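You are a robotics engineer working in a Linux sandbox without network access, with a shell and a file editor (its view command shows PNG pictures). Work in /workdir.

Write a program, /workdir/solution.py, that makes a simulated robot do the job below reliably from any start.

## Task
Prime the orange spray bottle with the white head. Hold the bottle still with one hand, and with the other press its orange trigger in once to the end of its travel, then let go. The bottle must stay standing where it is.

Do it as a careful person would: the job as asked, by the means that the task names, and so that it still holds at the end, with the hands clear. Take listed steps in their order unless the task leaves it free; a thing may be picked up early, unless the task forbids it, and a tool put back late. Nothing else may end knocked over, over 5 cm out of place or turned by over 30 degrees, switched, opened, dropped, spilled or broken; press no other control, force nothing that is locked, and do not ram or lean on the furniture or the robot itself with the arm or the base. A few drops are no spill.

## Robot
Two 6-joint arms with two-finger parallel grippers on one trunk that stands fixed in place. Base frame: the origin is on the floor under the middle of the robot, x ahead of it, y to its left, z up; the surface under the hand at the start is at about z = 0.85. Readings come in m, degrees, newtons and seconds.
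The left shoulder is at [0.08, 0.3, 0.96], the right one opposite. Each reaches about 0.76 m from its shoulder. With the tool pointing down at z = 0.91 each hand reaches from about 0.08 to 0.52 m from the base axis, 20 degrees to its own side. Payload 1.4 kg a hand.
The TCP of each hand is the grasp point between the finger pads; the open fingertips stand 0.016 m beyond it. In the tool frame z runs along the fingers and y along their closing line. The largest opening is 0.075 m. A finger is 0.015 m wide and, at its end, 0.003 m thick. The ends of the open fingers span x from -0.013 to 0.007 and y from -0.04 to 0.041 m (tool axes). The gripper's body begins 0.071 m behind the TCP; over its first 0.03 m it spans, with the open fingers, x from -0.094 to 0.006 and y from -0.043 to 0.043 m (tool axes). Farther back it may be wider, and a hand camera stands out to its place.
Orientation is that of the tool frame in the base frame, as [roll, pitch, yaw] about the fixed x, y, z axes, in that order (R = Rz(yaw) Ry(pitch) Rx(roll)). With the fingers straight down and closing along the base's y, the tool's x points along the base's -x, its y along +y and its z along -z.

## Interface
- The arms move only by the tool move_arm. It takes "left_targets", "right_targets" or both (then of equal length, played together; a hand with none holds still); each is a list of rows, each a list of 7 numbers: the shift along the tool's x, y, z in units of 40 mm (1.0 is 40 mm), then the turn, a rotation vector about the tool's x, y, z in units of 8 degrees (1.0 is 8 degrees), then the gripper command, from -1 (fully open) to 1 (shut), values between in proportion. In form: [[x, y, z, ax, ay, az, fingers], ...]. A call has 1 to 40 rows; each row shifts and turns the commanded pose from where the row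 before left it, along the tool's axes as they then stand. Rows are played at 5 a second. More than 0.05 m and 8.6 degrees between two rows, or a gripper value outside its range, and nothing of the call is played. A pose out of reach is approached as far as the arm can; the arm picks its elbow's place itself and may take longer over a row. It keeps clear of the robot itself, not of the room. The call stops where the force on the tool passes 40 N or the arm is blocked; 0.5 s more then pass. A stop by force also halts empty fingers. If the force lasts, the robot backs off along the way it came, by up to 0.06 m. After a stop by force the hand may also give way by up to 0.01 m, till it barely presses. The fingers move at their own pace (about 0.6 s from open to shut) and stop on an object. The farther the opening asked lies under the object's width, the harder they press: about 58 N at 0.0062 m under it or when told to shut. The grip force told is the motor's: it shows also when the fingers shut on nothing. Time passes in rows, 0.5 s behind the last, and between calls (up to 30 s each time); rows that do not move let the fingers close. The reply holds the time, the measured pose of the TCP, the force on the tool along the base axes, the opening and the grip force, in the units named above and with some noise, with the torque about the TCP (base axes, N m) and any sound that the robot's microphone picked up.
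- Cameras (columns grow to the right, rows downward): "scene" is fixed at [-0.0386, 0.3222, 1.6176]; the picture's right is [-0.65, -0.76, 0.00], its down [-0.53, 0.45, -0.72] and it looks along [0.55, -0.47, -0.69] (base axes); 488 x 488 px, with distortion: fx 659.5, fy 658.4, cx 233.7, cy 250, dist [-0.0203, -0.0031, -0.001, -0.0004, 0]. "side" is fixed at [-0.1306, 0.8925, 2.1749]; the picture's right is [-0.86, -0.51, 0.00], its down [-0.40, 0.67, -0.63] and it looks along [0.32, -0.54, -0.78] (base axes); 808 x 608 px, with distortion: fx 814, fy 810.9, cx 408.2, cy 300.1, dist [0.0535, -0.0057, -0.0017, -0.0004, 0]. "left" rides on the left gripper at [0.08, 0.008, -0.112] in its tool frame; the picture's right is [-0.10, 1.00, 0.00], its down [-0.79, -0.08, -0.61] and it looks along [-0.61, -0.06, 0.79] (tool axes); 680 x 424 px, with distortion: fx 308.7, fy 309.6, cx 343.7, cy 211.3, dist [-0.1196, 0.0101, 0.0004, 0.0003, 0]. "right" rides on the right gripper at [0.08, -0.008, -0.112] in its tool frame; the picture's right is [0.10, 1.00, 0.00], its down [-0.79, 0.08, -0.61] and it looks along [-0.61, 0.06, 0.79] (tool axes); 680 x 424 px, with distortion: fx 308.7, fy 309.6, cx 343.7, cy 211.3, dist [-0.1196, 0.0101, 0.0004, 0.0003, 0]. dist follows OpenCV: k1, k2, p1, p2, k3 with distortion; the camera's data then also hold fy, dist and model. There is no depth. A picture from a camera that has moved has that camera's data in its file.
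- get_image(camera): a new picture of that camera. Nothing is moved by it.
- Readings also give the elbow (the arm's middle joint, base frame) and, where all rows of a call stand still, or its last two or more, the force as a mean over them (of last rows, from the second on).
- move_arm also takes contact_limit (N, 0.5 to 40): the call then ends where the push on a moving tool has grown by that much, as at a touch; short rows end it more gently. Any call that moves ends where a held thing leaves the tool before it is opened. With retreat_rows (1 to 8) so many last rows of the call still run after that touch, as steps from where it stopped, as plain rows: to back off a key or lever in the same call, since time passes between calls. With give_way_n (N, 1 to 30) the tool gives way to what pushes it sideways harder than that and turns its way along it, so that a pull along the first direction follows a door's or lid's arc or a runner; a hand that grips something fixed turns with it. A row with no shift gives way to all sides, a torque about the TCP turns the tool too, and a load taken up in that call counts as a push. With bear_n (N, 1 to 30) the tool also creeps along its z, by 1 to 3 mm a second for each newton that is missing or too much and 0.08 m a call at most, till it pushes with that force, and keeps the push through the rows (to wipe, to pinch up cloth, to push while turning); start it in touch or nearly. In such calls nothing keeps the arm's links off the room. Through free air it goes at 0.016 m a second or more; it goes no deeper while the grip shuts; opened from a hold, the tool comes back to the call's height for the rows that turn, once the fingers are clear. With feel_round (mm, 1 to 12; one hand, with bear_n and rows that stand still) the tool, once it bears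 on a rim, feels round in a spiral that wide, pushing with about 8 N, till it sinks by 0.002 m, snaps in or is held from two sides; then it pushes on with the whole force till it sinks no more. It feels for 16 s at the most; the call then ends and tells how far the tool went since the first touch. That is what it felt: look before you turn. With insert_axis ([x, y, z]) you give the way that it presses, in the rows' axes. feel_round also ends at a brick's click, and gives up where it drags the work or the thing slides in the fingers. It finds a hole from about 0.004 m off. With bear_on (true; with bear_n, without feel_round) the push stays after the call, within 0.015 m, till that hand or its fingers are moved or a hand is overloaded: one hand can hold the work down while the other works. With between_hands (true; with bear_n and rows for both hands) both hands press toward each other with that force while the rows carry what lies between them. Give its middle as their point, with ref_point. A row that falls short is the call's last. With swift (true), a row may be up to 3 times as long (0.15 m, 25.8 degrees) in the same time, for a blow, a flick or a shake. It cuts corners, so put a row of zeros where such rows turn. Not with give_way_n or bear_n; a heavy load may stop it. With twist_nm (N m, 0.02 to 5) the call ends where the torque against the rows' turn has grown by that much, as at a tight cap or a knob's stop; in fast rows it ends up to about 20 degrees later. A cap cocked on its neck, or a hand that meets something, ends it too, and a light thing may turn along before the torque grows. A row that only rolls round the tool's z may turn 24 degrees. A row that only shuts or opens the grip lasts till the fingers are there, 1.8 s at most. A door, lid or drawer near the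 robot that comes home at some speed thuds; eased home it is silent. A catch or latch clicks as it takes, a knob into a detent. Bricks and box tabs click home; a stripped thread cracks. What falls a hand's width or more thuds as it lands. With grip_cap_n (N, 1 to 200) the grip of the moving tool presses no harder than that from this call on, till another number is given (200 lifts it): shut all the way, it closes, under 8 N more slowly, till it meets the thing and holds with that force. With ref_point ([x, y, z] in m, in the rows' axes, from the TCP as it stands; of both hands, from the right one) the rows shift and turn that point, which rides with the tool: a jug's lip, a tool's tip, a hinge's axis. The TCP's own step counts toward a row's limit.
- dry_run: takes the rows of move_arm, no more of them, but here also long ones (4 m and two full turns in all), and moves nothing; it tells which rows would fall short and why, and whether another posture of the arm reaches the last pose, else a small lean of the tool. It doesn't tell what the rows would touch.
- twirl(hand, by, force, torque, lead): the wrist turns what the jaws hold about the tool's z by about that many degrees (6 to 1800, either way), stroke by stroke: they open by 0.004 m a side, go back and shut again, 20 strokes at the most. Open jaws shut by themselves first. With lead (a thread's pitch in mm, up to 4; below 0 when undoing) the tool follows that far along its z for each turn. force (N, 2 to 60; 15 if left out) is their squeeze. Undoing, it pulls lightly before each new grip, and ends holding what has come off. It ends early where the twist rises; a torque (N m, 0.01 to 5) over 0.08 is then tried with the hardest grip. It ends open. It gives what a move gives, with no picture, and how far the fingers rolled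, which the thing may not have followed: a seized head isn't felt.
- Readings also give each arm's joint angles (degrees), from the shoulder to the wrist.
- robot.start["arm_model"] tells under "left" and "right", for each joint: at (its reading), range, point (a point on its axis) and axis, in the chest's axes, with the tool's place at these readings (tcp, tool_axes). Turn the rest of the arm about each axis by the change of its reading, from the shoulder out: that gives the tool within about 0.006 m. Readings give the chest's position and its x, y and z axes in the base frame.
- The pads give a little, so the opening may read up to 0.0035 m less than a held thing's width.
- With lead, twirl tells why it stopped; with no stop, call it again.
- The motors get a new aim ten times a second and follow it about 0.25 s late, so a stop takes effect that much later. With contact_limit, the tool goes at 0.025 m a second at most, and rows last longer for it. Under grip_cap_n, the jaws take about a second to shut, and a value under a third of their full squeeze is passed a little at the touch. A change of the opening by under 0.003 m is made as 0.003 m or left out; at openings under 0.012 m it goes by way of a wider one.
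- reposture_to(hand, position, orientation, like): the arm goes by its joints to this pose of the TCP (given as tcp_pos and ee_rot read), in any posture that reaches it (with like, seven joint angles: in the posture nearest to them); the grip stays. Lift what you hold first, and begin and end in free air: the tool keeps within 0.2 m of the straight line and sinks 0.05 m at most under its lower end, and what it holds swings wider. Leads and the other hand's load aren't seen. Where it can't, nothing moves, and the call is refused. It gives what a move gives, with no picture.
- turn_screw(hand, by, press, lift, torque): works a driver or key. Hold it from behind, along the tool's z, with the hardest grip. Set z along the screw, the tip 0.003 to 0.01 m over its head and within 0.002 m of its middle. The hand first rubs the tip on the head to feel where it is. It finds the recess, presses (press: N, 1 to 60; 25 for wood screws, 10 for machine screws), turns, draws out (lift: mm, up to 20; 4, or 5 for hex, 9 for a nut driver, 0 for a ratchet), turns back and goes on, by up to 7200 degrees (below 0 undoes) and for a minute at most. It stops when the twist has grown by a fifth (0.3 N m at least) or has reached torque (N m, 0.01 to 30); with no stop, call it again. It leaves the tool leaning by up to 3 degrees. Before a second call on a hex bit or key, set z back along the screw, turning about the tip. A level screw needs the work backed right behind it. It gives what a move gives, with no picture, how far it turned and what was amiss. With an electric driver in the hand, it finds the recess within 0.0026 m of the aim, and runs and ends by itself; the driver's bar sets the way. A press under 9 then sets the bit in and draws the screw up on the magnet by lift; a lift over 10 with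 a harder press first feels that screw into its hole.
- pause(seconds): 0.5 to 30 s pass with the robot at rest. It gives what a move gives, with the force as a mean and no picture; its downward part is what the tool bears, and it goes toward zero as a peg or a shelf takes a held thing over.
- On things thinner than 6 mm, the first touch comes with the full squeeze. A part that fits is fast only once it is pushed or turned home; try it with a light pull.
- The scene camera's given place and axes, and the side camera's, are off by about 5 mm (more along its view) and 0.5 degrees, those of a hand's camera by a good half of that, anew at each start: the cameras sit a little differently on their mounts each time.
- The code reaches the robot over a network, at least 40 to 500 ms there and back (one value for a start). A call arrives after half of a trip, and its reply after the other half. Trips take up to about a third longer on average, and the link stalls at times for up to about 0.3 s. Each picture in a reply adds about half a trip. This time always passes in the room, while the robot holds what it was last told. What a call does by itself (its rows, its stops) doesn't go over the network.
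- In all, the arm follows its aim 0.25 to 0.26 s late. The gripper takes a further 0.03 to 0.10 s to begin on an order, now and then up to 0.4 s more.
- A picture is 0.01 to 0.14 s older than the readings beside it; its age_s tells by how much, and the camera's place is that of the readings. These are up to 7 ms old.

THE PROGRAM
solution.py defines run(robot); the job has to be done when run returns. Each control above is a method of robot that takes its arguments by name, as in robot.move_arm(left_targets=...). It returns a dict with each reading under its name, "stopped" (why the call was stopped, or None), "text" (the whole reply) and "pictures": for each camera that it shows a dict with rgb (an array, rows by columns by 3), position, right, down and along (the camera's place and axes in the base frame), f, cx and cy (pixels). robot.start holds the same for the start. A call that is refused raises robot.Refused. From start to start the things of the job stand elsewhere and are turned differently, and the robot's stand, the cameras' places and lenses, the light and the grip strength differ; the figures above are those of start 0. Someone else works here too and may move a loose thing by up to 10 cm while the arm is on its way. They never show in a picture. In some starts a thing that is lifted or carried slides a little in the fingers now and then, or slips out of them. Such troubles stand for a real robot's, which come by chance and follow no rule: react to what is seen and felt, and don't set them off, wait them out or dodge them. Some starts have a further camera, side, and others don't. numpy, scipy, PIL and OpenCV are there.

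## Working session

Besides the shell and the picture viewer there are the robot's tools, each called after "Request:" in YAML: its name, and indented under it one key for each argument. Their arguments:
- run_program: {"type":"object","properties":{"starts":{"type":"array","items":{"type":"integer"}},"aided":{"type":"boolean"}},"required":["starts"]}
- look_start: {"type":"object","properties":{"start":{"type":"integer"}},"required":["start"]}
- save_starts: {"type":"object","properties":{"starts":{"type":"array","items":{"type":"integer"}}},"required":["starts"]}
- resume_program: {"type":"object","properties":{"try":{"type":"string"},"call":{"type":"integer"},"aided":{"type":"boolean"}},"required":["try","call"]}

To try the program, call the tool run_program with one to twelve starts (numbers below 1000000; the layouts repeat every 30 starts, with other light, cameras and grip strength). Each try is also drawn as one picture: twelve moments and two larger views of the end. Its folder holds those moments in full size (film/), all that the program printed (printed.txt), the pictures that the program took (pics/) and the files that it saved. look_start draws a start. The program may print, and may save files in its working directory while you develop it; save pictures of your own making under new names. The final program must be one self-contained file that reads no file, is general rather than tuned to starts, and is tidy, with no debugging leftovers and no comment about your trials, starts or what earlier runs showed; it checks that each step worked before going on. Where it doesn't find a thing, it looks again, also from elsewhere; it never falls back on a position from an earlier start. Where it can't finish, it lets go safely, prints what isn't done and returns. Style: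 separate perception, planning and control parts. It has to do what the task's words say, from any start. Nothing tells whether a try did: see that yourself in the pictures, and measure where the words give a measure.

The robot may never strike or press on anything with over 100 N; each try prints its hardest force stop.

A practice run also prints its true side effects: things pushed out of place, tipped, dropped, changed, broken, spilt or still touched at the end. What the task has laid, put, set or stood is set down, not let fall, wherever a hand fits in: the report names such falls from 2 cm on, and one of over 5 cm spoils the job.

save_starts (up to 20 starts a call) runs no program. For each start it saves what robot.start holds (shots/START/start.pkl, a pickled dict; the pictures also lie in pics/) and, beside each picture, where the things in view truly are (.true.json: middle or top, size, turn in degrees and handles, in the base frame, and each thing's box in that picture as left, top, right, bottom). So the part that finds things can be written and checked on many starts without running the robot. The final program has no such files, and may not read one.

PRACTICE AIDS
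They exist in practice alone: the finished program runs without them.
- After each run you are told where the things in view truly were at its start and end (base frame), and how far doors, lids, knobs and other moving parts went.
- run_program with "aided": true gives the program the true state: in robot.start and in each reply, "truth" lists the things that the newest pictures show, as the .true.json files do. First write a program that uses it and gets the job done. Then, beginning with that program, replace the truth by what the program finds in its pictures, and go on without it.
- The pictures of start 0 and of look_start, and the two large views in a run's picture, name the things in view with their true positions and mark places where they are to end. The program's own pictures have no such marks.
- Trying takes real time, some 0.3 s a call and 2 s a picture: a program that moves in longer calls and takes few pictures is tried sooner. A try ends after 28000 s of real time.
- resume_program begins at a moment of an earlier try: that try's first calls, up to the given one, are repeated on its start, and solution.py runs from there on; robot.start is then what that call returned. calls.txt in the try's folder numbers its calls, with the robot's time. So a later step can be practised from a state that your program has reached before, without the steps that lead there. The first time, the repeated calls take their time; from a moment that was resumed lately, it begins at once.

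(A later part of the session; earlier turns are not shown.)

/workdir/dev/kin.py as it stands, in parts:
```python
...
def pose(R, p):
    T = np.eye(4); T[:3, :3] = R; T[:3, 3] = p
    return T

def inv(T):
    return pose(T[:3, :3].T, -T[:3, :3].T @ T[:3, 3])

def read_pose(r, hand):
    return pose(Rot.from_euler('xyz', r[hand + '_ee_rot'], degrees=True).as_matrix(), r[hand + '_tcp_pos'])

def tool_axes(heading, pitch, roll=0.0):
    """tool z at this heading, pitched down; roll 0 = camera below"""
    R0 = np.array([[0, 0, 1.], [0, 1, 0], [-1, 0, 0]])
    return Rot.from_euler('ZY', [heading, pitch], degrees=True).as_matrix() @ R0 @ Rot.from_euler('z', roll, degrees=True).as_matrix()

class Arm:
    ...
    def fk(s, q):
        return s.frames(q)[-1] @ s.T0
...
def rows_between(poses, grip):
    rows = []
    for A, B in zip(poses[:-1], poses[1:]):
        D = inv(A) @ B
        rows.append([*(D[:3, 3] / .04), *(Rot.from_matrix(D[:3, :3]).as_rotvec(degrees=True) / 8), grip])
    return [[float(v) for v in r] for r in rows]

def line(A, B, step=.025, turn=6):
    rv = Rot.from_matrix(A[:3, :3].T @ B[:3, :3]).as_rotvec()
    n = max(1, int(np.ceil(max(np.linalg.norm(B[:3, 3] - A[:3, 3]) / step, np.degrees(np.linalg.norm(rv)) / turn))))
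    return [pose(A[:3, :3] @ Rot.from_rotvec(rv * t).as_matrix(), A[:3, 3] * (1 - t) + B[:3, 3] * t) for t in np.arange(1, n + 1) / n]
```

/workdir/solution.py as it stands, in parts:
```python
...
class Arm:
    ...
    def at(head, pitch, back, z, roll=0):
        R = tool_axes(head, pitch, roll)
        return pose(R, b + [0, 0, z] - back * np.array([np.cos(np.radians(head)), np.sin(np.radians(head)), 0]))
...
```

Request:
run_program:
  starts: [0]

```text
start 0: the program ran to its end; ended at 84 s after 46 calls; force stops 0; side effects: none; picture: runs/004_start0/film.png
truly, at the start (base frame, m): bike degreaser bottle middle [0.475, 0.043, 0.962], turned -127.0 degrees; bike degreaser bottle trigger middle [0.493, 0.067, 1.03], turned to -0.0 degrees (shut 0.0, open 20.0); microfibre cloth middle [0.53, -0.512, 0.853], its own corners [[0.42, -0.417, 0.854], [0.435, -0.619, 0.853], [0.639, -0.607, 0.855], [0.626, -0.402, 0.856]], 100% lying open; nail brush middle [0.67, -0.37, 0.867], turned -5.0 degrees; wiring harness middle [0.695, 0.289, 0.857], turned 163.0 degrees; lock ring middle [0.7, -0.28, 0.9], turned -90.0 degrees; yellow harness brake connector middle [0.699, 0.239, 0.865], turned -60.0 degrees; yellow-ringed harness brake connector middle [0.707, 0.278, 0.864], turned -121.0 degrees; blue-ringed harness throttle connector middle [0.709, 0.253, 0.868], turned -80.0 degrees; green harness display connector middle [0.72, 0.251, 0.876], turned -59.0 degrees; harness branch middle [0.729, 0.299, 0.869]; harness branch middle [0.732, 0.294, 0.865]; harness branch middle [0.733, 0.297, 0.858]; harness branch middle [0.739, 0.29, 0.859]; harness cable middle [0.74, 0.269, 0.859]; harness main connector middle [0.744, 0.238, 0.856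], turned 56.0 degrees
truly, at the end (base frame, m): bike degreaser bottle middle [0.475, 0.043, 0.962], turned -127.0 degrees; bike degreaser bottle trigger middle [0.493, 0.067, 1.03], turned to -0.0 degrees (shut 0.0, open 20.0); left brake handle middle [0.783, 0.038, 0.862], turned to -0.0 degrees (shut 0.0, open 22.0); yellow harness brake connector middle [0.699, 0.239, 0.865], turned -60.0 degrees; right brake handle middle [0.763, 0.156, 0.862], turned to -0.0 degrees (shut 0.0, open 22.0); green harness display connector middle [0.72, 0.251, 0.876], turned -59.0 degrees; blue-ringed harness throttle connector middle [0.709, 0.253, 0.868], turned -80.0 degrees; left brake lever middle [0.802, 0.102, 0.865], turned -90.0 degrees; brake lever lead middle [0.799, 0.108, 0.855]; yellow-ringed harness brake connector middle [0.707, 0.278, 0.864], turned -121.0 degrees; harness main connector middle [0.744, 0.238, 0.856], turned 56.0 degrees; left brake plug middle [0.818, 0.126, 0.854], turned 26.0 degrees; wiring harness middle [0.695, 0.289, 0.857], turned 163.0 degrees; harness cable middle [0.74, 0.269, 0.859]; right brake lever middle [0.825, 0.18, 0.865], turned -90.0 degrees; harness branch middle [0.729, 0.299, 0.869]
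truly, parts that move: bike degreaser bottle trigger turns from 0 (shut) to 20 (open) degrees: -0 at the start, -0 to -0 on the way, -0 at the end; right brake handle turns from 0 (shut) to 22 (open) degrees: -0 at the start, -0 to -0 on the way, -0 at the end; left brake handle turns from 0 (shut) to 22 (open) degrees: -0 at the start, -0 to -0 on the way, -0 at the end

right err mm [ 0.3  0.1 -4.2] deg [-0.   0.8  0. ] None [0.3, 25.4, 0.0, 73.4, 81.6, 90.4, -0.2] [-0.7, -0.1, -2.6] []
left err mm [-0.4  0.4  1.2] deg [0.  0.3 0.3] None [22.8, -33.7, 0.0, 126.7, 33.2, 78.5, -8.1] [1.8, 0.5, 1.2] []
left err mm [-3.4  1.8 -3.4] deg [ 0.3  0.1 -0.2] None [27.3, -15.4, 0.0, 116.1, 27.0, 82.3, -6.2] [-2.1, 2.2, -2.4] []
left err mm [-3.9  2.9 -2.9] deg [ 0.4  0.3 -0.2] None [28.5, -6.6, 0.0, 115.7, 18.8, 83.3, -5.4] [-3.0, 2.1, -1.1] []
left err mm [ 0.6  0.7 -2.9] deg [ 0.6  0.3 -0. ] None [28.3, -7.0, 0.0, 126.6, -8.8, 82.0, -3.3] [2.4, -2.1, 0.6] []
left err mm [-0.8 -0.3 -4.1] deg [-0.2  0.4  0.1] None [27.2, -13.0, 0.0, 121.2, 27.5, 82.8, -6.7] [-0.7, -1.0, -1.9] []
left err mm [-2.6  3.8 -1.9] deg [ 0.2  0.5 -0.3] None [48.8, -9.4, 0.0, 117.7, 24.1, 120.5, 24.7] [-1.2, 2.9, -1.0] []
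left err mm [-0.3  0.6 -0.1] deg [ 0.4 -0.2  0.4] None [6.9, 5.3, 0.0, 100.5, 41.1, 43.6, -48.3] [-5.2, -0.6, -3.3] []
no ik left [[ 0.05  1.   -0.07  0.49]
 [ 0.57 -0.09 -0.82  0.16]
 [-0.82  0.   -0.57  1.02]
 [ 0.    0.    0.    1.  ]]
left err mm [-0.5 -1.6 -1.5] deg [ 0.   0.3 -0.5] None [0.1, -24.9, 0.0, 115.3, 29.9, 89.5, -0.2] [2.2, 0.6, 1.7] []
right err mm [ 0.2 -2.4 -1.6] deg [-0.3  0.6 -0.4] None [22.2, -18.0, 0.0, 117.8, 29.8, 65.5, -18.6] [2.4, 0.3, 1.1] []
right err mm [-2.3 -2.5 -2.1] deg [-0.2  0.3  0.3] None [29.9, -1.9, 0.0, 104.1, 27.5, 71.6, -14.5] [-3.1, -2.3, -2.0] []
right err mm [ 0.8 -0.4  5.5] deg [ 0.3 -0.3 -0.3] None [30.6, 0.6, 0.0, 109.9, 21.3, 73.1, -14.6] [0.1, -0.3, 2.2] []
right err mm [ 0.7 -0.7 -6.4] deg [-0.7  0.8  0.4] None [52.7, 1.1, 0.0, 109.2, 20.5, 115.8, 20.1] [2.5, 0.2, 0.5] []
right err mm [-0.6 -0.6  1.8] deg [-0.4 -0.4 -0.3] None [15.2, 29.8, 0.0, 66.2, 62.9, 38.4, -64.4] [-5.5, 1.0, -1.8] []
right err mm [ 0.6 -1.4 -1.4] deg [-0.4  0.6  0.1] None [31.8, -12.0, 0.0, 85.7, 52.3, 83.3, -4.8] [2.1, 0.2, 3.6] []
left err mm [-2.   3.1 -1.8] deg [0.1 0.5 0.7] None [17.7, 11.5, 0.0, 93.3, -14.4, 58.4, 0.1] [-4.9, 1.0, -2.6] []
left err mm [ 3.4  0.5 -5.7] deg [-0.3  1.1 -0.3] None [23.0, 9.4, 0.0, 106.6, -25.4, 62.7, -89.3] [5.2, -1.9, 0.3] []
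left err mm [-2.1 -0.2  1.2] deg [ 0.3 -0.7  0.2] None [12.9, 18.0, 0.0, 94.9, -23.1, 53.1, 89.4] [-5.7, 1.0, -1.7] []
left err mm [-1.9 -0.3  0.4] deg [ 0.1 -0.2 -0.1] None [12.8, 18.3, 0.0, 94.8, -23.2, 52.7, 89.9] [-4.5, 0.6, -1.5] []
left err mm [  3.6   1.1 -12. ] deg [ 0.3  1.4 -0.3] None [17.3, 13.4, 0.0, 92.6, -14.7, 57.0, 0.2] [-0.1, -0.1, -1.8] []
```

```bash
cd /workdir; python3 - <<'E'
import pickle, numpy as np
from PIL import Image
L=pickle.load(open('runs/004_start0/log.pkl','rb'))
ims=[Image.fromarray(r['pictures'][c]['rgb']).rotate(180) for n,c,r in L if n=='bottle']
W=Image.new('RGB',(300*6,424*2))
for k,im in enumerate(ims): W.paste(im.crop((190,0,490,424)),((k%6)*300,(k//6)*424))
W.save('dev/m1.png')
ims=[Image.fromarray(r['pictures'][c]['rgb']).rotate(180) for n,c,r in L if n=='grip' and c!='scene']
W=Image.new('RGB',(680*2,424*3))
for k,im in enumerate(ims): W.paste(im,((k%2)*680,(k//2)*424))
W.save('dev/m2.png')
E
```

```text
(no output)
```

View /workdir/dev/m1.png

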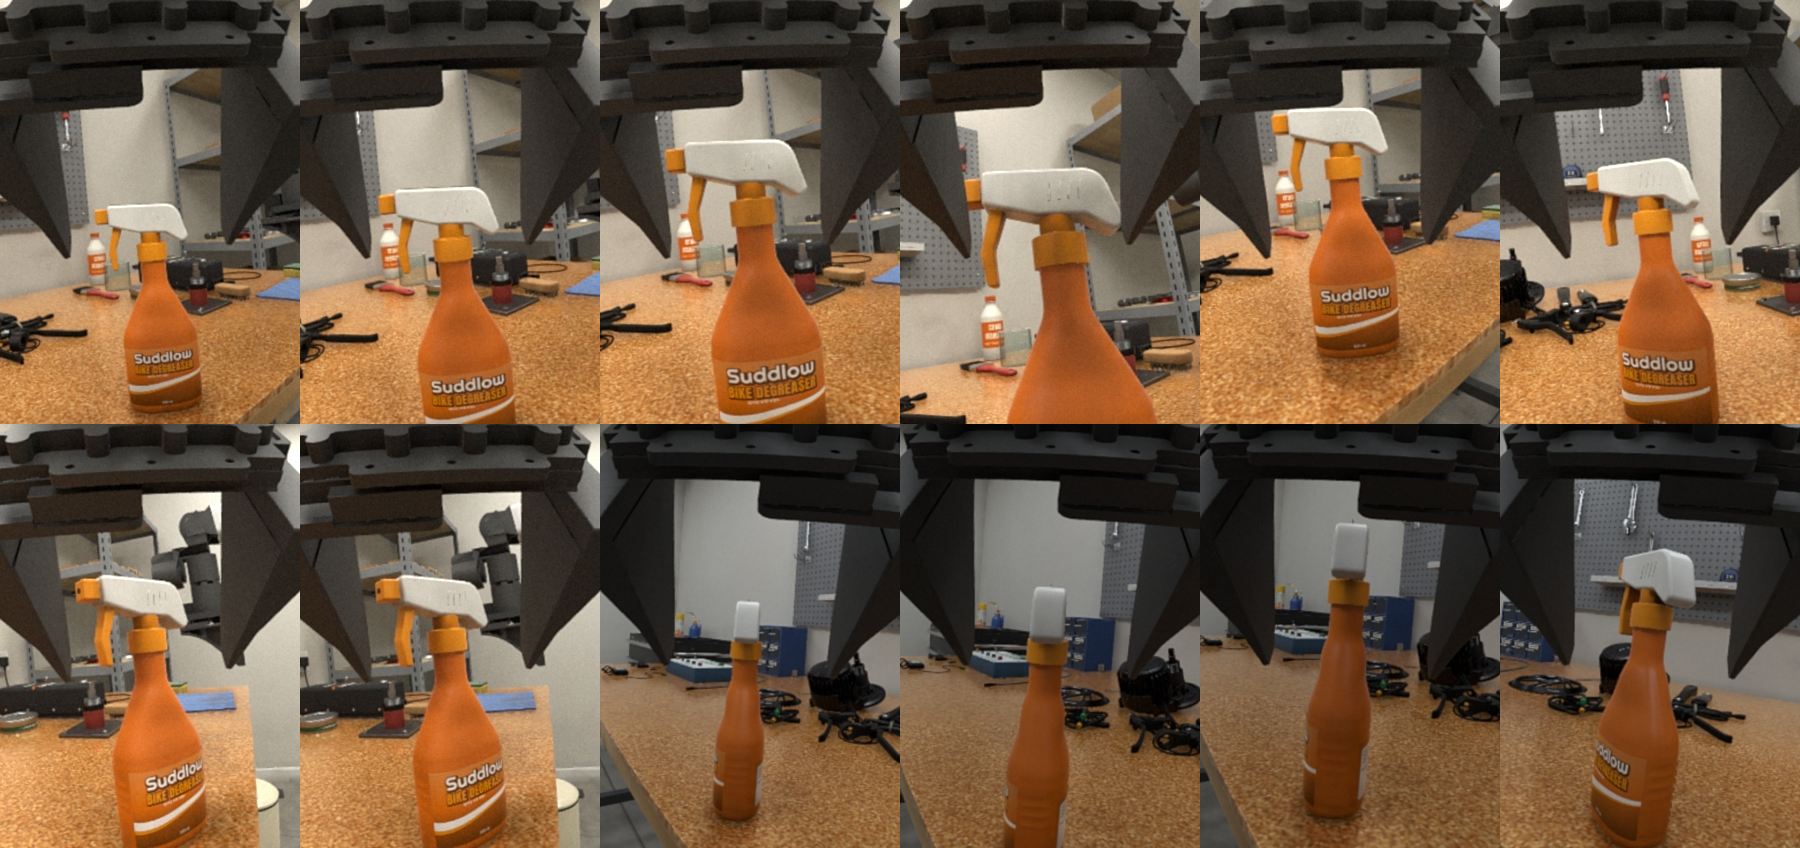

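View /workdir/dev/m2.png

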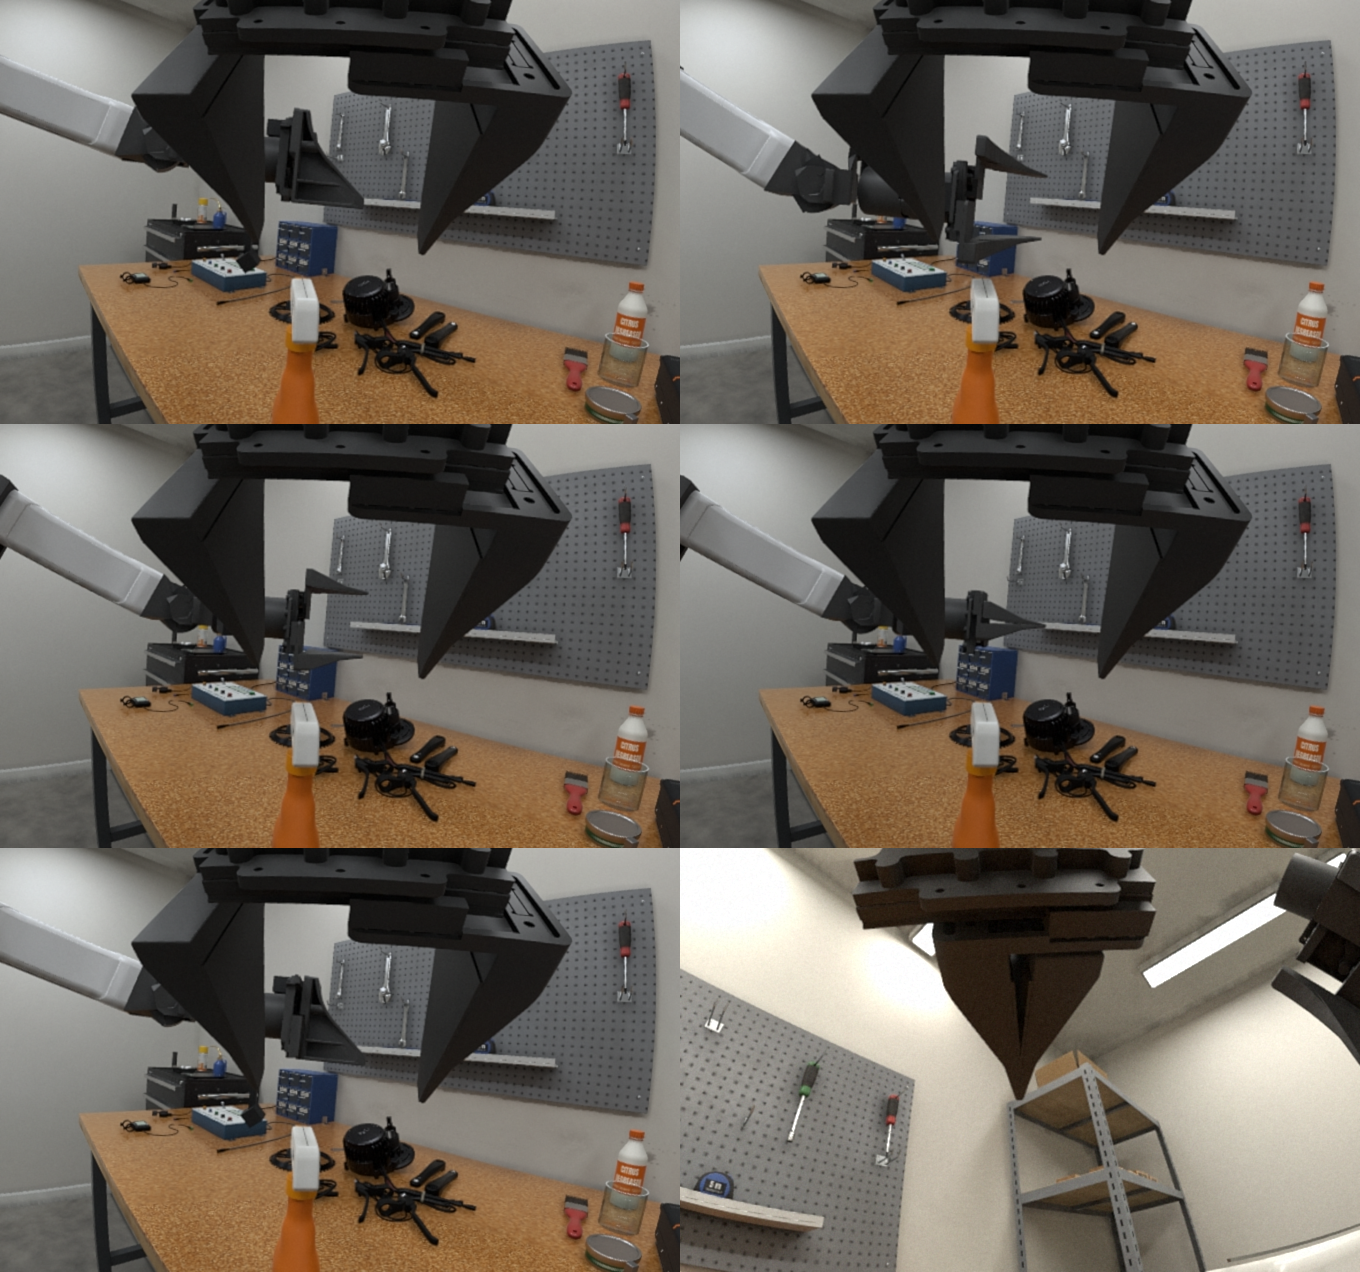

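```bash
cd /workdir; cat > dev/cam.py <<'E'
import numpy as np, cv2, pickle
from kin import *
from PIL import Image, ImageDraw
def cam_pose(p):
    R=np.array([p['right'],p['down'],p['along']]).T
    return pose(Rot.from_matrix(R).as_matrix(),p['position'])
def proj(p,X,C=None):
    C=cam_pose(p) if C is None else C
    Y=(np.asarray(X)-C[:3,3])@C[:3,:3]
    x,y=Y[...,0]/Y[...,2],Y[...,1]/Y[...,2]
    k1,k2,p1,p2,k3=p['dist']; r2=x*x+y*y; g=1+r2*(k1+r2*(k2+r2*k3))
    return np.stack([p['f']*(x*g+2*p1*x*y+p2*(r2+2*x*x))+p['cx'],p['fy']*(y*g+p1*(r2+2*y*y)+2*p2*x*y)+p['cy']],-1)
def rectify(p,o,eu,ev,ur,vr,ppm=4000,C=None,gain=1,gamma=1,grid=.01):
    u=np.arange(ur[0],ur[1],1/ppm); v=np.arange(vr[1],vr[0],-1/ppm)
    X=o+u[None,:,None]*eu+v[:,None,None]*ev
    m=proj(p,X,C).astype(np.float32)
    im=cv2.remap(p['rgb'],m[...,0],m[...,1],cv2.INTER_CUBIC)
    im=Image.fromarray(np.clip(255*(im/255*gain)**gamma,0,255).astype(np.uint8)); d=ImageDraw.Draw(im,'RGBA')
    for a in np.arange(np.ceil(ur[0]/grid),ur[1]/grid):
        x=(a*grid-ur[0])*ppm; d.line([x,0,x,len(v)],fill=(0,255,255,120 if a%5==0 else 50)); d.text((x+1,1),'%d'%round(a*grid*1e3),fill=(0,0,255))
    for a in np.arange(np.ceil(vr[0]/grid),vr[1]/grid):
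        y=(vr[1]-a*grid)*ppm; d.line([0,y,len(u),y],fill=(0,255,255,120 if a%5==0 else 50)); d.text((1,y-10),'%d'%round(a*grid*1e3),fill=(0,0,255))
    return im
def hstack(ims):
    W=Image.new('RGB',(sum(i.width for i in ims),max(i.height for i in ims))); x=0
    for i in ims: W.paste(i,(x,0)); x+=i.width
    return W
def vstack(ims):
    W=Image.new('RGB',(max(i.width for i in ims),sum(i.height for i in ims))); y=0
    for i in ims: W.paste(i,(0,y)); y+=i.height
    return W
E
cd dev; python3 - <<'E'
from cam import *
L=pickle.load(open('../runs/004_start0/log.pkl','rb'))
G=[];last=None
for n,c,r in L:
    if n=='move': last=r
    if n=='grip' and c!='left': G.append((r['pictures'][c],read_pose(last,'left')))
ims=[]
for k,(eu,ev,off) in {0:(2,0,.045),4:(2,1,0),6:(2,1,0),8:(2,0,.005)}.items():
    p,T=G[k]
    n=3-eu-ev; s=np.sign((p['position']-T[:3,3])@T[:3,n])
    ims.append(rectify(p,T[:3,3]+s*off*T[:3,n],T[:3,eu],T[:3,ev]*(-1 if ev==0 else 1),(-.15,.03),(-.03,.12) if ev==0 else (-.075,.075),gamma=.55,ppm=4500))
vstack([hstack(ims[:2]),hstack(ims[2:])]).save('m1.png')
hstack([Image.fromarray(G[k][0]['rgb']) for k in (1,3,5,9)]).save('m2.png')
E
```

```text
(no output)
```

View /workdir/dev/m1.png

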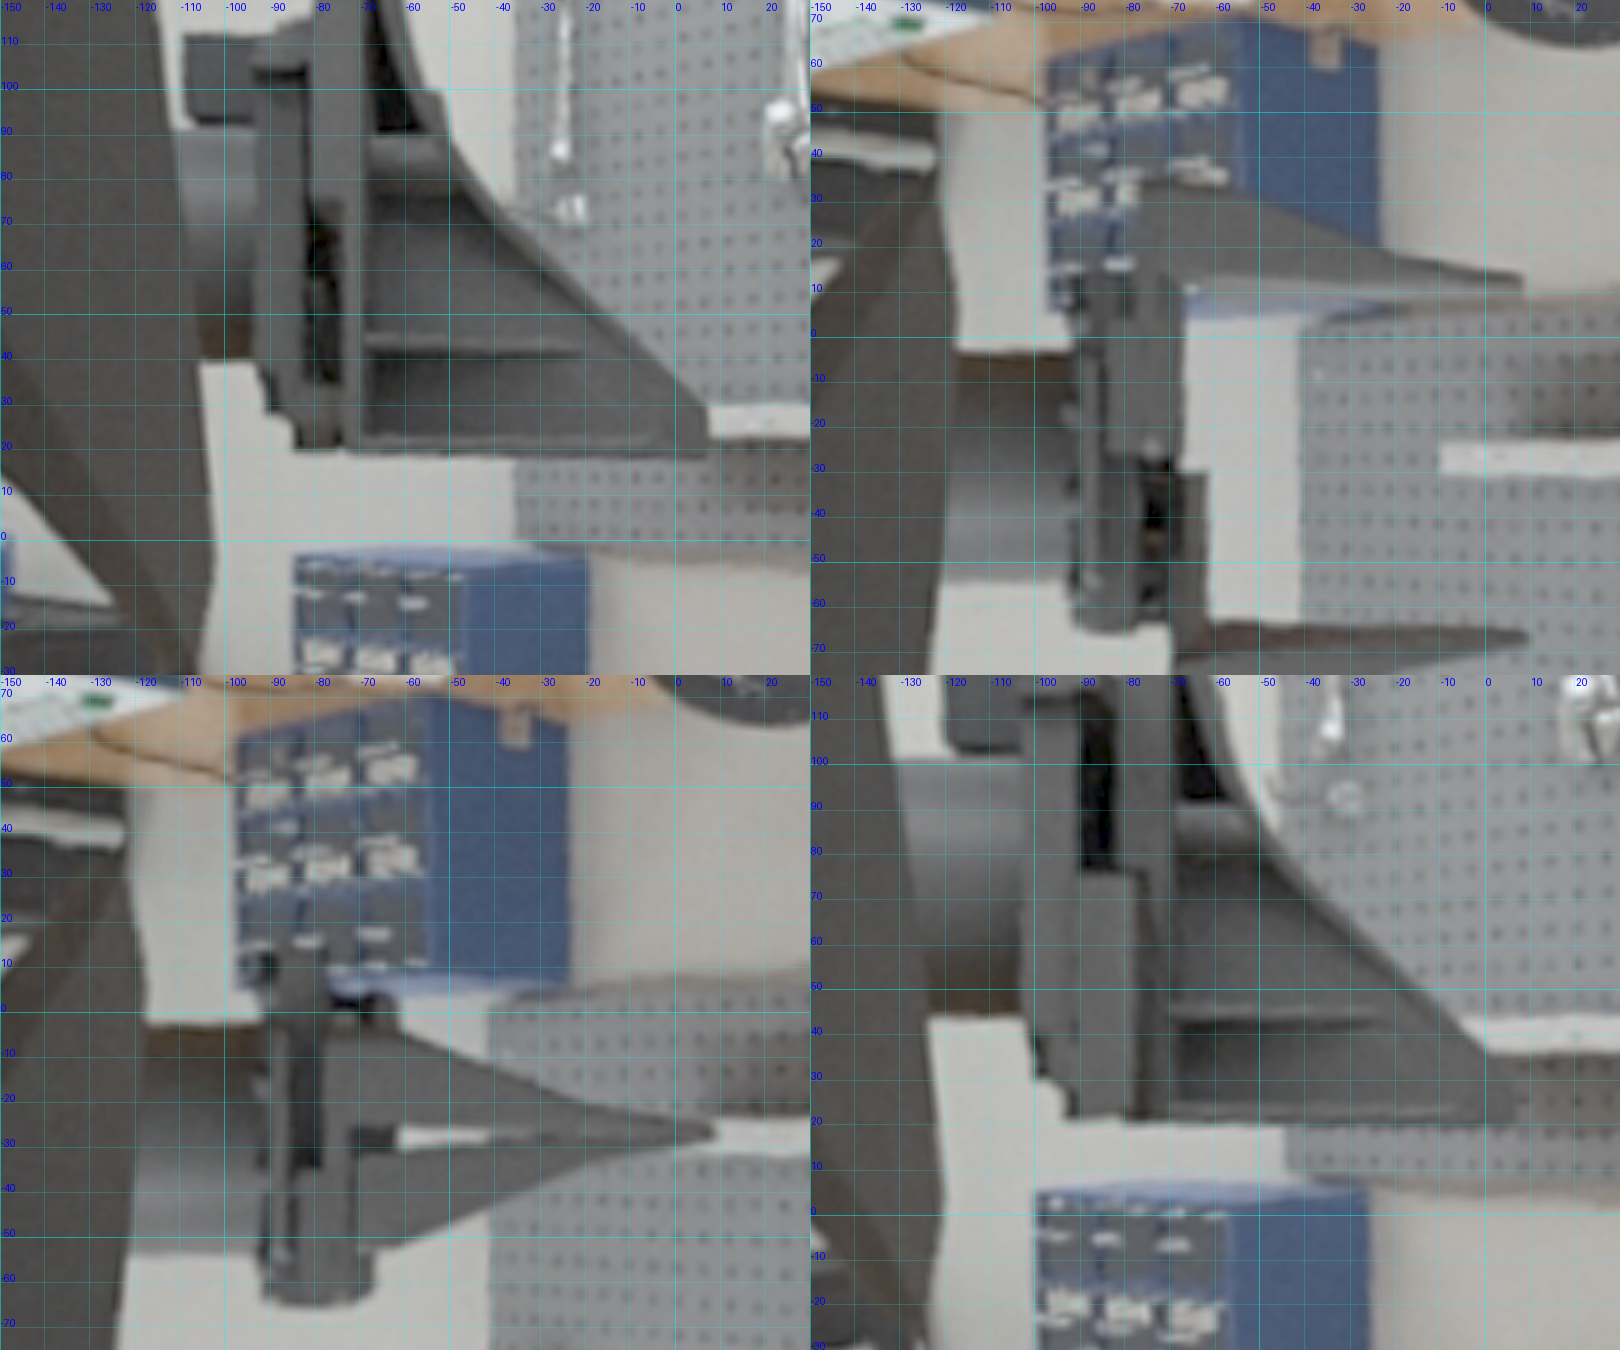

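View /workdir/dev/m2.png

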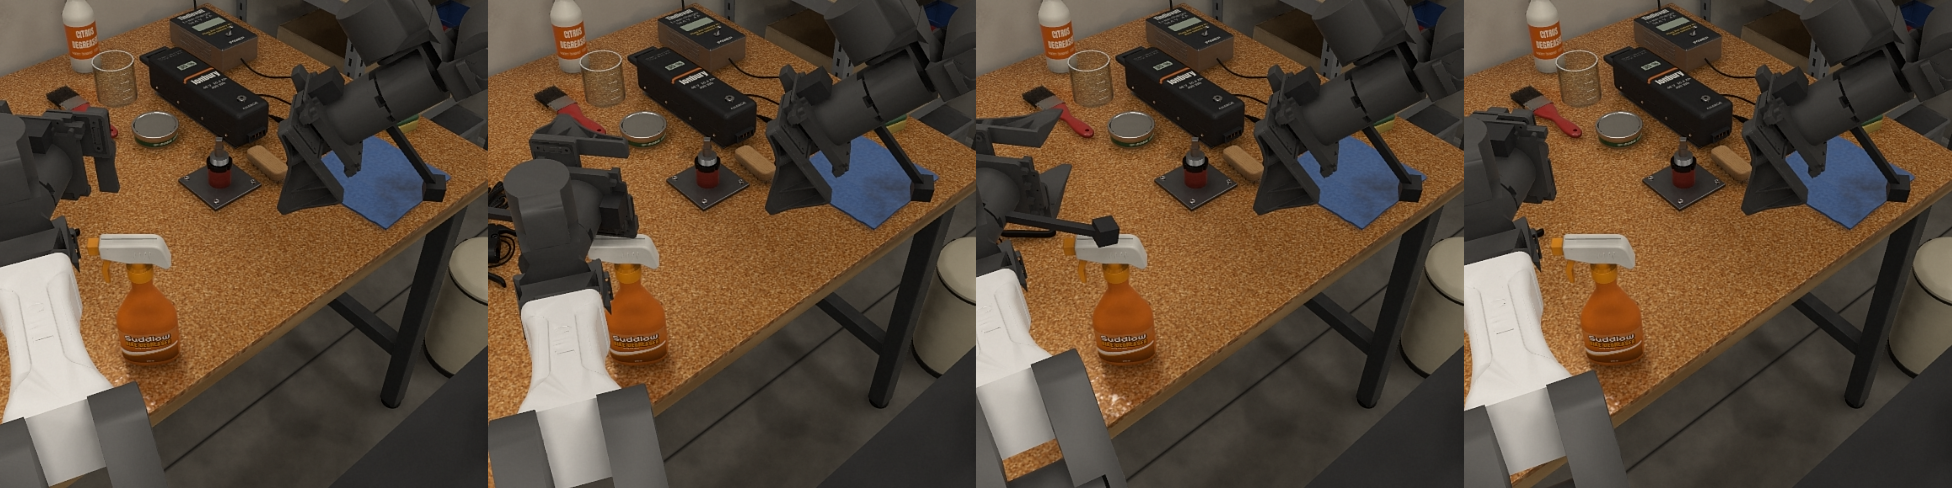

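```bash
cd /workdir/dev; python3 - <<'E'
from cam import *
L=pickle.load(open('../runs/004_start0/log.pkl','rb'))
B=[r['pictures'][c] for n,c,r in L if n=='bottle']
n=np.array([np.cos(np.radians(53)),np.sin(np.radians(53)),0]); s=np.array([-n[1],n[0],0]); z=np.array([0,0,1.])
o=np.array([.475,.043,.85])
hstack([rectify(B[4],o,n,z,(-.07,.07),(-.02,.25),ppm=4000),rectify(B[2],o,n,z,(-.07,.07),(-.02,.25),ppm=4000),rectify(B[10],o,s,z,(-.06,.06),(-.02,.25),ppm=4000,gamma=.7)]).save('m1.png')
E
```

```text
(no output)
```

View /workdir/dev/m1.png

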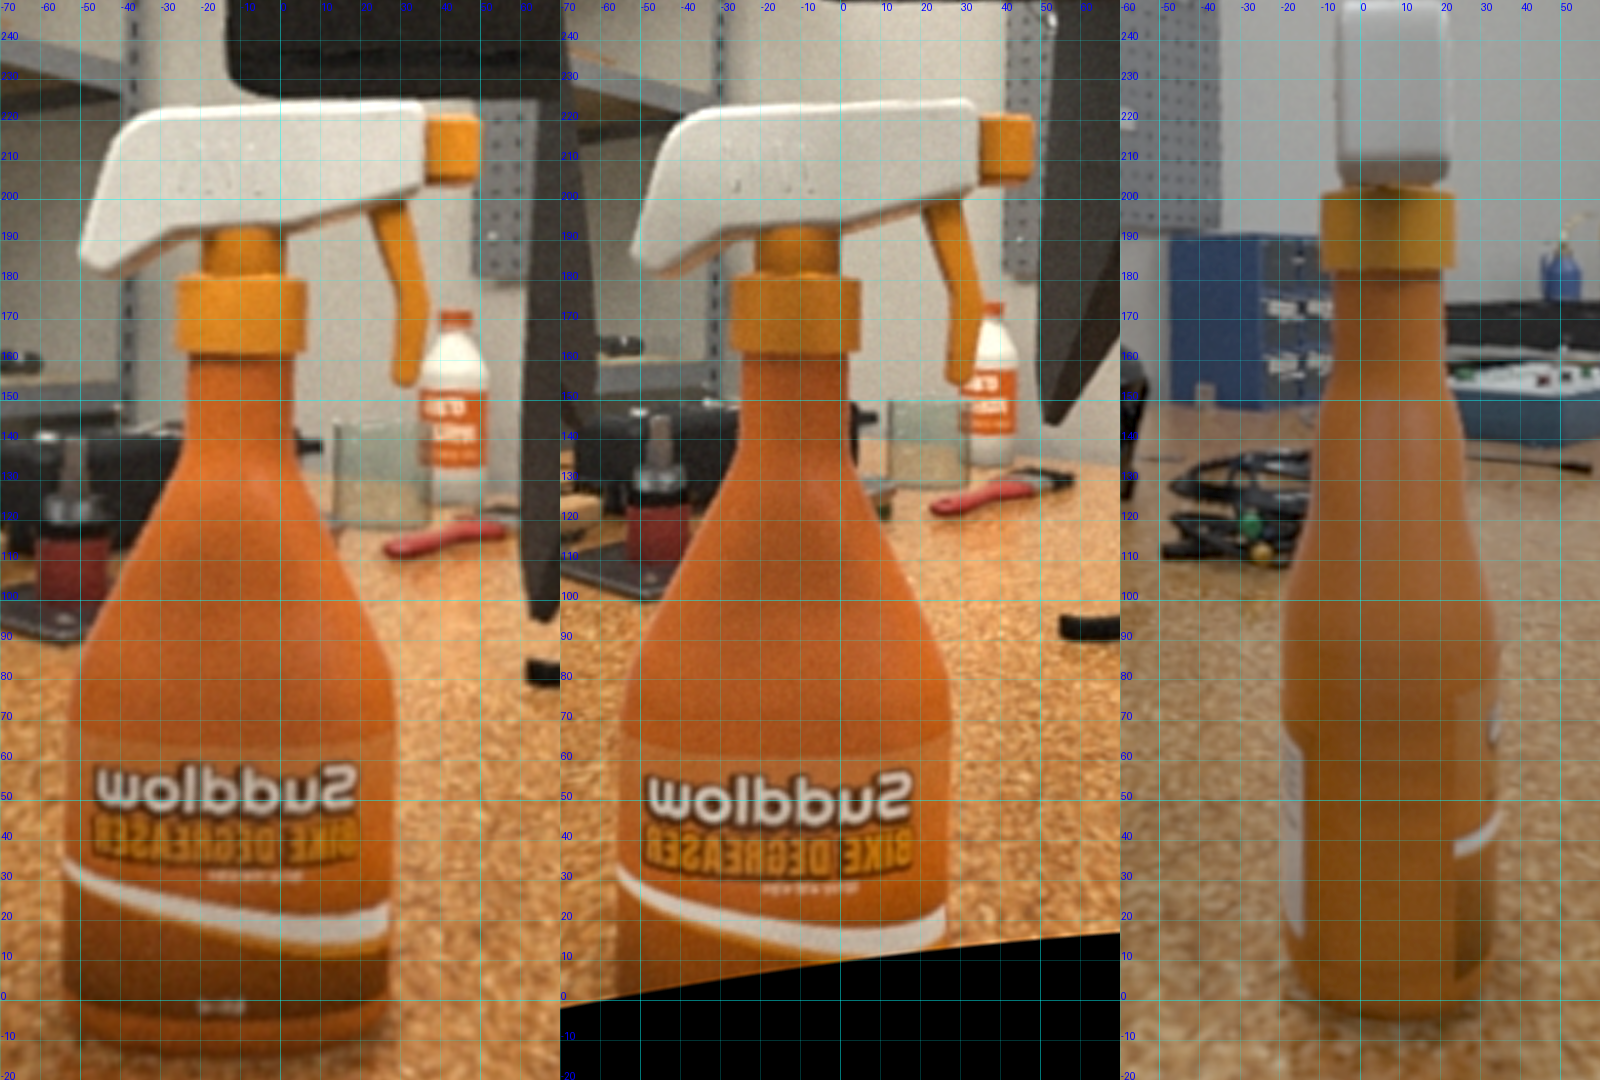

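```bash
cd /workdir/dev; cat > study.py <<'E'
import numpy as np, pickle, itertools
from kin import *
from scipy.spatial import ConvexHull
MM=1e-3
RANGE=np.array([[-148,173],[-88,118],[2,175],[-88,88],[2,178],[-118,118.]])
L1,L2,L3,BEND=.264,.2522,.0739,13.75
WR=np.array([-.0437,0,-.1665])
def ik(T,side):
    """side +1 left, -1 right. T (...,4,4). returns q (...,6), margin, points"""
    R=T[...,:3,:3]; W=T[...,:3,3]+R@WR
    d=W[...,:2]-[.06,.3*side]; az=np.arctan2(d[...,1],d[...,0]); r=np.hypot(d[...,0],d[...,1])-.02
    er=np.stack([np.cos(az),np.sin(az),0*az],-1); et=np.stack([-np.sin(az),np.cos(az),0*az],-1)
    z=R[...,2]; zr=(z*er).sum(-1); zt=(z*et).sum(-1)
    a4=np.arctan2(zr,z[...,2])%(2*np.pi); q5=np.arcsin(np.clip(zt,-1,1))
    pr=r-L3*np.sin(a4); pz=W[...,2]-.96-L3*np.cos(a4); D=np.hypot(pr,pz)
    c=(D*D-L1*L1-L2*L2)/(2*L1*L2); el=np.arccos(np.clip(c,-1,1))
    q2=np.arctan2(pr,pz)-np.arctan2(L2*np.sin(el),L1+L2*np.cos(el))
    q3=np.degrees(el)+BEND
    x0=er*np.cos(a4)[...,None]-np.array([0,0,1.])*np.sin(a4)[...,None]
    q6=np.arctan2((np.cross(x0,R[...,0])*z).sum(-1),(x0*R[...,0]).sum(-1))
    q=np.stack([-side*np.degrees(az),np.degrees(q2),q3,np.degrees(a4-q2)-q3,90+side*np.degrees(q5),-side*np.degrees(q6)],-1)
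    m=np.minimum(q-RANGE[:,0],RANGE[:,1]-q).min(-1)
    m=np.minimum(m,(L1+L2-D)*500)
    S=np.stack([.06+.02*np.cos(az),.3*side+.02*np.sin(az),.96+0*az],-1)
    E=S+L1*(er*np.sin(q2)[...,None]+np.array([0,0,1.])*np.cos(q2)[...,None])
    P=S+er*pr[...,None]+np.array([0,0,1.])*pz[...,None]
    return q,m,(S,E,P,W,x0)
def hull(P):
    P=np.array(P,float)*MM; H=ConvexHull(P)
    eq=np.unique(H.equations.round(6),axis=0)
    pts=[]
    for a,b,c in P[H.simplices]:
        n=int(max(np.linalg.norm(a-b),np.linalg.norm(a-c),np.linalg.norm(b-c))/.004)+1
        for i in range(n+1):
            for j in range(n+1-i): pts.append(a+(b-a)*i/n+(c-a)*j/n)
    pts=np.array(pts); _,k=np.unique((pts/.005).round(),axis=0,return_index=True)
    return eq,np.vstack([P,pts[k]])
def box(x,y,z): return list(itertools.product(x,y,z))
def gripper(o):
    h=o/2; parts=[]
    for s in (1,-1):
        sec=lambda z,top,t:box((top,6),(s*h,s*(h+t)),(z,))
        parts+= [hull(sec(16,-4,3)+sec(-12,-30,8)),hull(sec(-12,-30,8)+sec(-35,-54,17)),hull(sec(-35,-54,17)+sec(-55,-92,25)+sec(-68,-94,25))]
    parts.append(hull(box((-94,6),(-43,43),(-63,-101))))
    parts.append(hull([(-44+29*np.cos(a),29*np.sin(a),z) for a in np.arange(8)*np.pi/4 for z in (-101,-190)]))
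    parts.append(hull(box((72,104),(-22,22),(-106,-138))))
    parts.append(hull(box((-20,80),(-14,14),(-115,-135))))
    return parts
def pts(parts): return np.vstack([p for e,p in parts])
def sd(parts,X): return np.min([(X@e[:,:3].T+e[:,3]).max(-1) for e,p in parts],0)
def tf(T,X): return X@T[:3,:3].T+T[:3,3]
def ring(a,b,z,n=16,p=2.):
    t=np.arange(n)*2*np.pi/n; c,s=np.cos(t),np.sin(t); r=(abs(c)**p+abs(s)**p)**(-1/p)
    return [(a*x,b*y,z) for x,y in zip(r*c,r*s)]
def ext(P,w): return [(u,s,z) for u,z in P for s in (-w,w)]
BOT={'body':hull(ring(40,26,0,p=2.6)+ring(40,26,80,p=2.6)+ring(31,21,102)+ring(13,13,140)),'neck':hull(ring(13,13,140)+ring(13,13,162)),'collar':hull(ring(16,16,162)+ring(16,16,180)),'stem':hull(ring(10.5,10.5,180)+ring(10.5,10.5,193)),
 'head':hull(ext([(-16,192),(10,193),(46,204),(46,225),(-22,223),(-31,214)],12)),'tail':hull(ext([(-40,186),(-34,183),(-16,192),(-31,214)],12)),'nozzle':hull(ext([(46,204),(59,204),(59,221),(46,221)],8)),
 'trigger':hull(ext([(41,199),(47,174),(44.5,155),(38,155),(32,197)],6))}
if __name__=='__main__':
    s=pickle.load(open('../shots/0/start.pkl','rb'))
    for h,side in(('left',1),('right',-1)):
        A=Arm(s,h); q=np.array([20,10,100,30,60,40.]); print(ik(A.fk(q),side)[:2])
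    Go=gripper(75); Gc=gripper(53)
    # pinch: bottle frame; tool comes from s<0
    for roll in (0,180):
      for pitch in (-15,0,10,20,30):
        out=[]
        for dl in (-20,-10,0,10,20,30,40):
            R=tool_axes(90+dl,pitch,roll); y=np.array([np.cos(np.radians(dl)),np.sin(np.radians(dl)),0]); f=np.array([-y[1],y[0],0])
            front=max(np.array([47,6,0])@y,np.array([47,-6,0])@y); mid=(front-16)/2
            best=(-99,)
            for dz in np.arange(135,190,2.):
              for dep in np.arange(-16,24,2.):
                T=pose(R,(y*mid+f*dep+[0,0,dz])*MM); Ti=inv(T)
                # contact margins: how far inside of the finger outline the contact points lie
                def inside(P):
                    Q=tf(Ti,np.array(P)*MM)/MM
                    return np.minimum(np.minimum(16-Q[:,2],6-Q[:,0]),(Q[:,0]+4+.93*(16-Q[:,2]))/1.37).max()
                mt=inside([(46,s,z) for s in (-6,0,6) for z in (160,165,170,174)]); mc=inside([np.r_[-15*y[:2],z] for z in (145,150,155,160,165,170,175,180)])
                if min(mt,mc)<=best[0]: continue
                cl=min(sd(G,tf(Ti,BOT[k][1])).min() for k in ('head','tail','nozzle','body') for G in (Go,Gc))/MM
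                m=min(mt,mc,cl)
                if m>best[0]: best=(m,dz,dep)
            out.append('%4.1f(%d,%d)'%best)
        print(roll,pitch,out)
E
time python3 study.py
```

```text
(array([ 20.01807021,   9.93955939, 100.08930706,  29.96713408,
        60.01017298,  40.01897966]), np.float64(58.0101729750733))
(array([ 20.0165436 ,   9.91997325, 100.10050136,  29.97283637,
        60.01330046,  40.02374703]), np.float64(58.013300456032994))
0 -15 [' 2.0(153,-2)', ' 5.5(155,-6)', ' 6.8(157,-8)', ' 8.1(157,-2)', ' 8.3(161,-4)', ' 8.0(157,-2)', ' 7.3(157,-6)']
0 0 ['-2.4(137,12)', ' 1.9(155,-10)', ' 5.7(155,-10)', ' 7.0(153,-6)', ' 7.0(153,-6)', ' 5.0(151,-10)', ' 2.8(149,-12)']
0 10 ['-3.5(141,4)', ' 0.1(159,-14)', ' 3.8(155,-12)', ' 5.8(155,-10)', ' 3.2(153,-12)', ' 0.4(149,-16)', '-1.6(139,-14)']
0 20 ['-4.6(145,-2)', '-1.0(159,-14)', ' 1.6(153,-14)', ' 1.8(153,-14)', '-0.4(147,-16)', '-5.1(135,-16)', '-5.3(177,-16)']
0 30 ['-5.5(177,-10)', '-3.1(171,-16)', '-0.5(155,-16)', '-1.1(149,-16)', '-4.8(163,-16)', '-5.7(179,-14)', '-6.0(181,-16)']
180 -15 [' 1.3(175,-4)', ' 3.4(173,-10)', ' 4.0(169,-12)', ' 3.8(169,-12)', ' 3.9(173,-12)', ' 4.4(171,-10)', ' 5.0(169,-10)']
180 0 [' 4.0(173,0)', ' 5.9(171,-8)', ' 6.0(171,-10)', ' 6.9(171,-8)', ' 6.9(171,-8)', ' 6.7(171,-8)', ' 6.2(167,-8)']
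180 10 [' 4.1(167,0)', ' 6.3(167,-6)', ' 6.7(169,-6)', ' 7.2(169,-6)', ' 7.2(169,-6)', ' 7.2(171,-2)', ' 7.7(171,-2)']
180 20 [' 4.0(163,0)', ' 6.2(165,-4)', ' 6.9(165,-6)', ' 7.2(167,-2)', ' 8.4(169,-4)', ' 9.1(169,-2)', ' 9.1(169,-2)']
180 30 [' 1.6(161,0)', ' 4.7(165,-8)', ' 6.6(163,-4)', ' 8.0(165,-4)', ' 8.3(165,-2)', ' 8.5(165,-2)', ' 7.7(165,-4)']
real	1m13.781s
user	1m13.148s
sys	0m0.084s
```

```bash
cd /workdir; cat > dev/exp_base.py <<'E'
import pickle
class Rig:
    def __init__(s, robot):
        s.robot = robot; st = robot.start; s.log = []; s.last = st
        s.arms = {h: Arm(st, h) for h in ('left', 'right')}
        s.cmd = {h: read_pose(st, h) for h in s.arms}
        s.qc = {h: s.arms[h].at.copy() for h in s.arms}
        s.grip = {h: -1 for h in s.arms}
        s.off = {h: np.eye(4) for h in s.arms}
    def err(s, h, T):
        M = read_pose(s.last, h)
        return (T[:3, 3] - M[:3, 3]), Rot.from_matrix(T[:3, :3] @ M[:3, :3].T).as_rotvec()
    def tell(s, h, T, tag=''):
        e, w = s.err(h, T); r = s.last
        print(tag, h, 'err', np.round(e * 1e3, 1), np.round(np.degrees(w), 1), r['stopped'], 'F', r[h + '_contact_force'], 'open', r[h + '_opening'], r[h + '_finger_force'], 't', r['t'], [l for l in r['text'].split('\n') if 'reach' in l or 'sound' in l or 'hear' in l])
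    def play(s, h, P, still=2, **kw):
        rows = rows_between([s.cmd[h]] + P, s.grip[h]) + [[0, 0, 0, 0, 0, 0, s.grip[h]]] * still
        for i in range(0, len(rows), 40):
            s.last = s.robot.move_arm(**{h + '_targets': rows[i:i + 40]}, **kw)
        if P: s.cmd[h] = P[-1]
        s.log.append(('move', h, s.last))
    def go(s, h, T):
        q = s.arms[h].ik(T, s.qc[h])
        n = int(np.abs(q - s.qc[h]).max() / 4) + 2
        s.play(h, [s.arms[h].fk(s.qc[h] + (q - s.qc[h]) * t) for t in np.arange(1, n + 1) / n]); s.qc[h] = q
        s.tell(h, T, 'go')
    def lin(s, h, T, step=.01, **kw):
        s.play(h, line(s.cmd[h], T, step), **kw); s.tell(h, T, 'lin')
    def settle(s, h, T, n=4, g=1.):
        for i in range(n):
            e, w = s.err(h, T)
            C = pose(Rot.from_rotvec(g * w).as_matrix() @ s.cmd[h][:3, :3], s.cmd[h][:3, 3] + g * e)
            s.play(h, [C], 1); s.tell(h, T, 'settle')
    def snap(s, name, *cams):
        for c in cams:
            r = s.robot.get_image(camera=c); s.log.append((name, c, r))
        tr = r.get('truth', [])
        if isinstance(tr, dict): tr = tr.get('things', tr)
        print('   ', name, [{k: t[k] for k in ('centre', 'yaw', 'tilt', 'now') if k in t} for t in tr if 'degreaser bottle' in t['name']])
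    def save(s): pickle.dump(s.log, open('log.pkl', 'wb'))
E
cat > dev/exp3.py <<'E'
def run(robot):
    g = Rig(robot)
    Rn = Rot.from_euler('z', 53, degrees=True).as_matrix()
    B = pose(Rn, np.array([.475, .043, .85]) + Rn @ [-.0095, 0, 0])
    for h in g.cmd:
        T = g.cmd[h].copy(); T[2, 3] += .1; g.go(h, T)
    dl = 10
    R = tool_axes(-90 - dl, 0)
    P = B @ pose(R, -R[:, 1] * 0 + np.array([np.cos(np.radians(dl)), -np.sin(np.radians(dl)), 0]) * .0155 + R[:, 2] * -.006 + [0, 0, .154])
    back = lambda d: P @ pose(np.eye(3), [0, 0, -d])
    g.go('left', back(.1)); g.settle('left', back(.1), 3); g.snap('a', 'left')
    g.lin('left', back(.04)); g.settle('left', back(.04), 4); g.snap('b', 'left')
    off = inv(back(.04)) @ g.cmd['left']
    g.lin('left', P @ off); g.settle('left', P, 3); g.snap('c', 'left', 'side')
    g.grip['left'] = 1
    for F in (2, 3, 4, 6, 8, 10, 13, 16, 20, 30):
        g.play('left', [], 8, grip_cap_n=F); g.tell('left', P, 'cap %d' % F); g.snap('f%d' % F, 'left')
    g.grip['left'] = -1
    g.play('left', [], 5); g.tell('left', P); g.snap('open', 'left')
    g.lin('left', back(.1))
    print(g.last['text'])
    g.save()
E
cat dev/kin.py dev/exp_base.py dev/exp3.py > solution.py
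```

```text
(no output)
```

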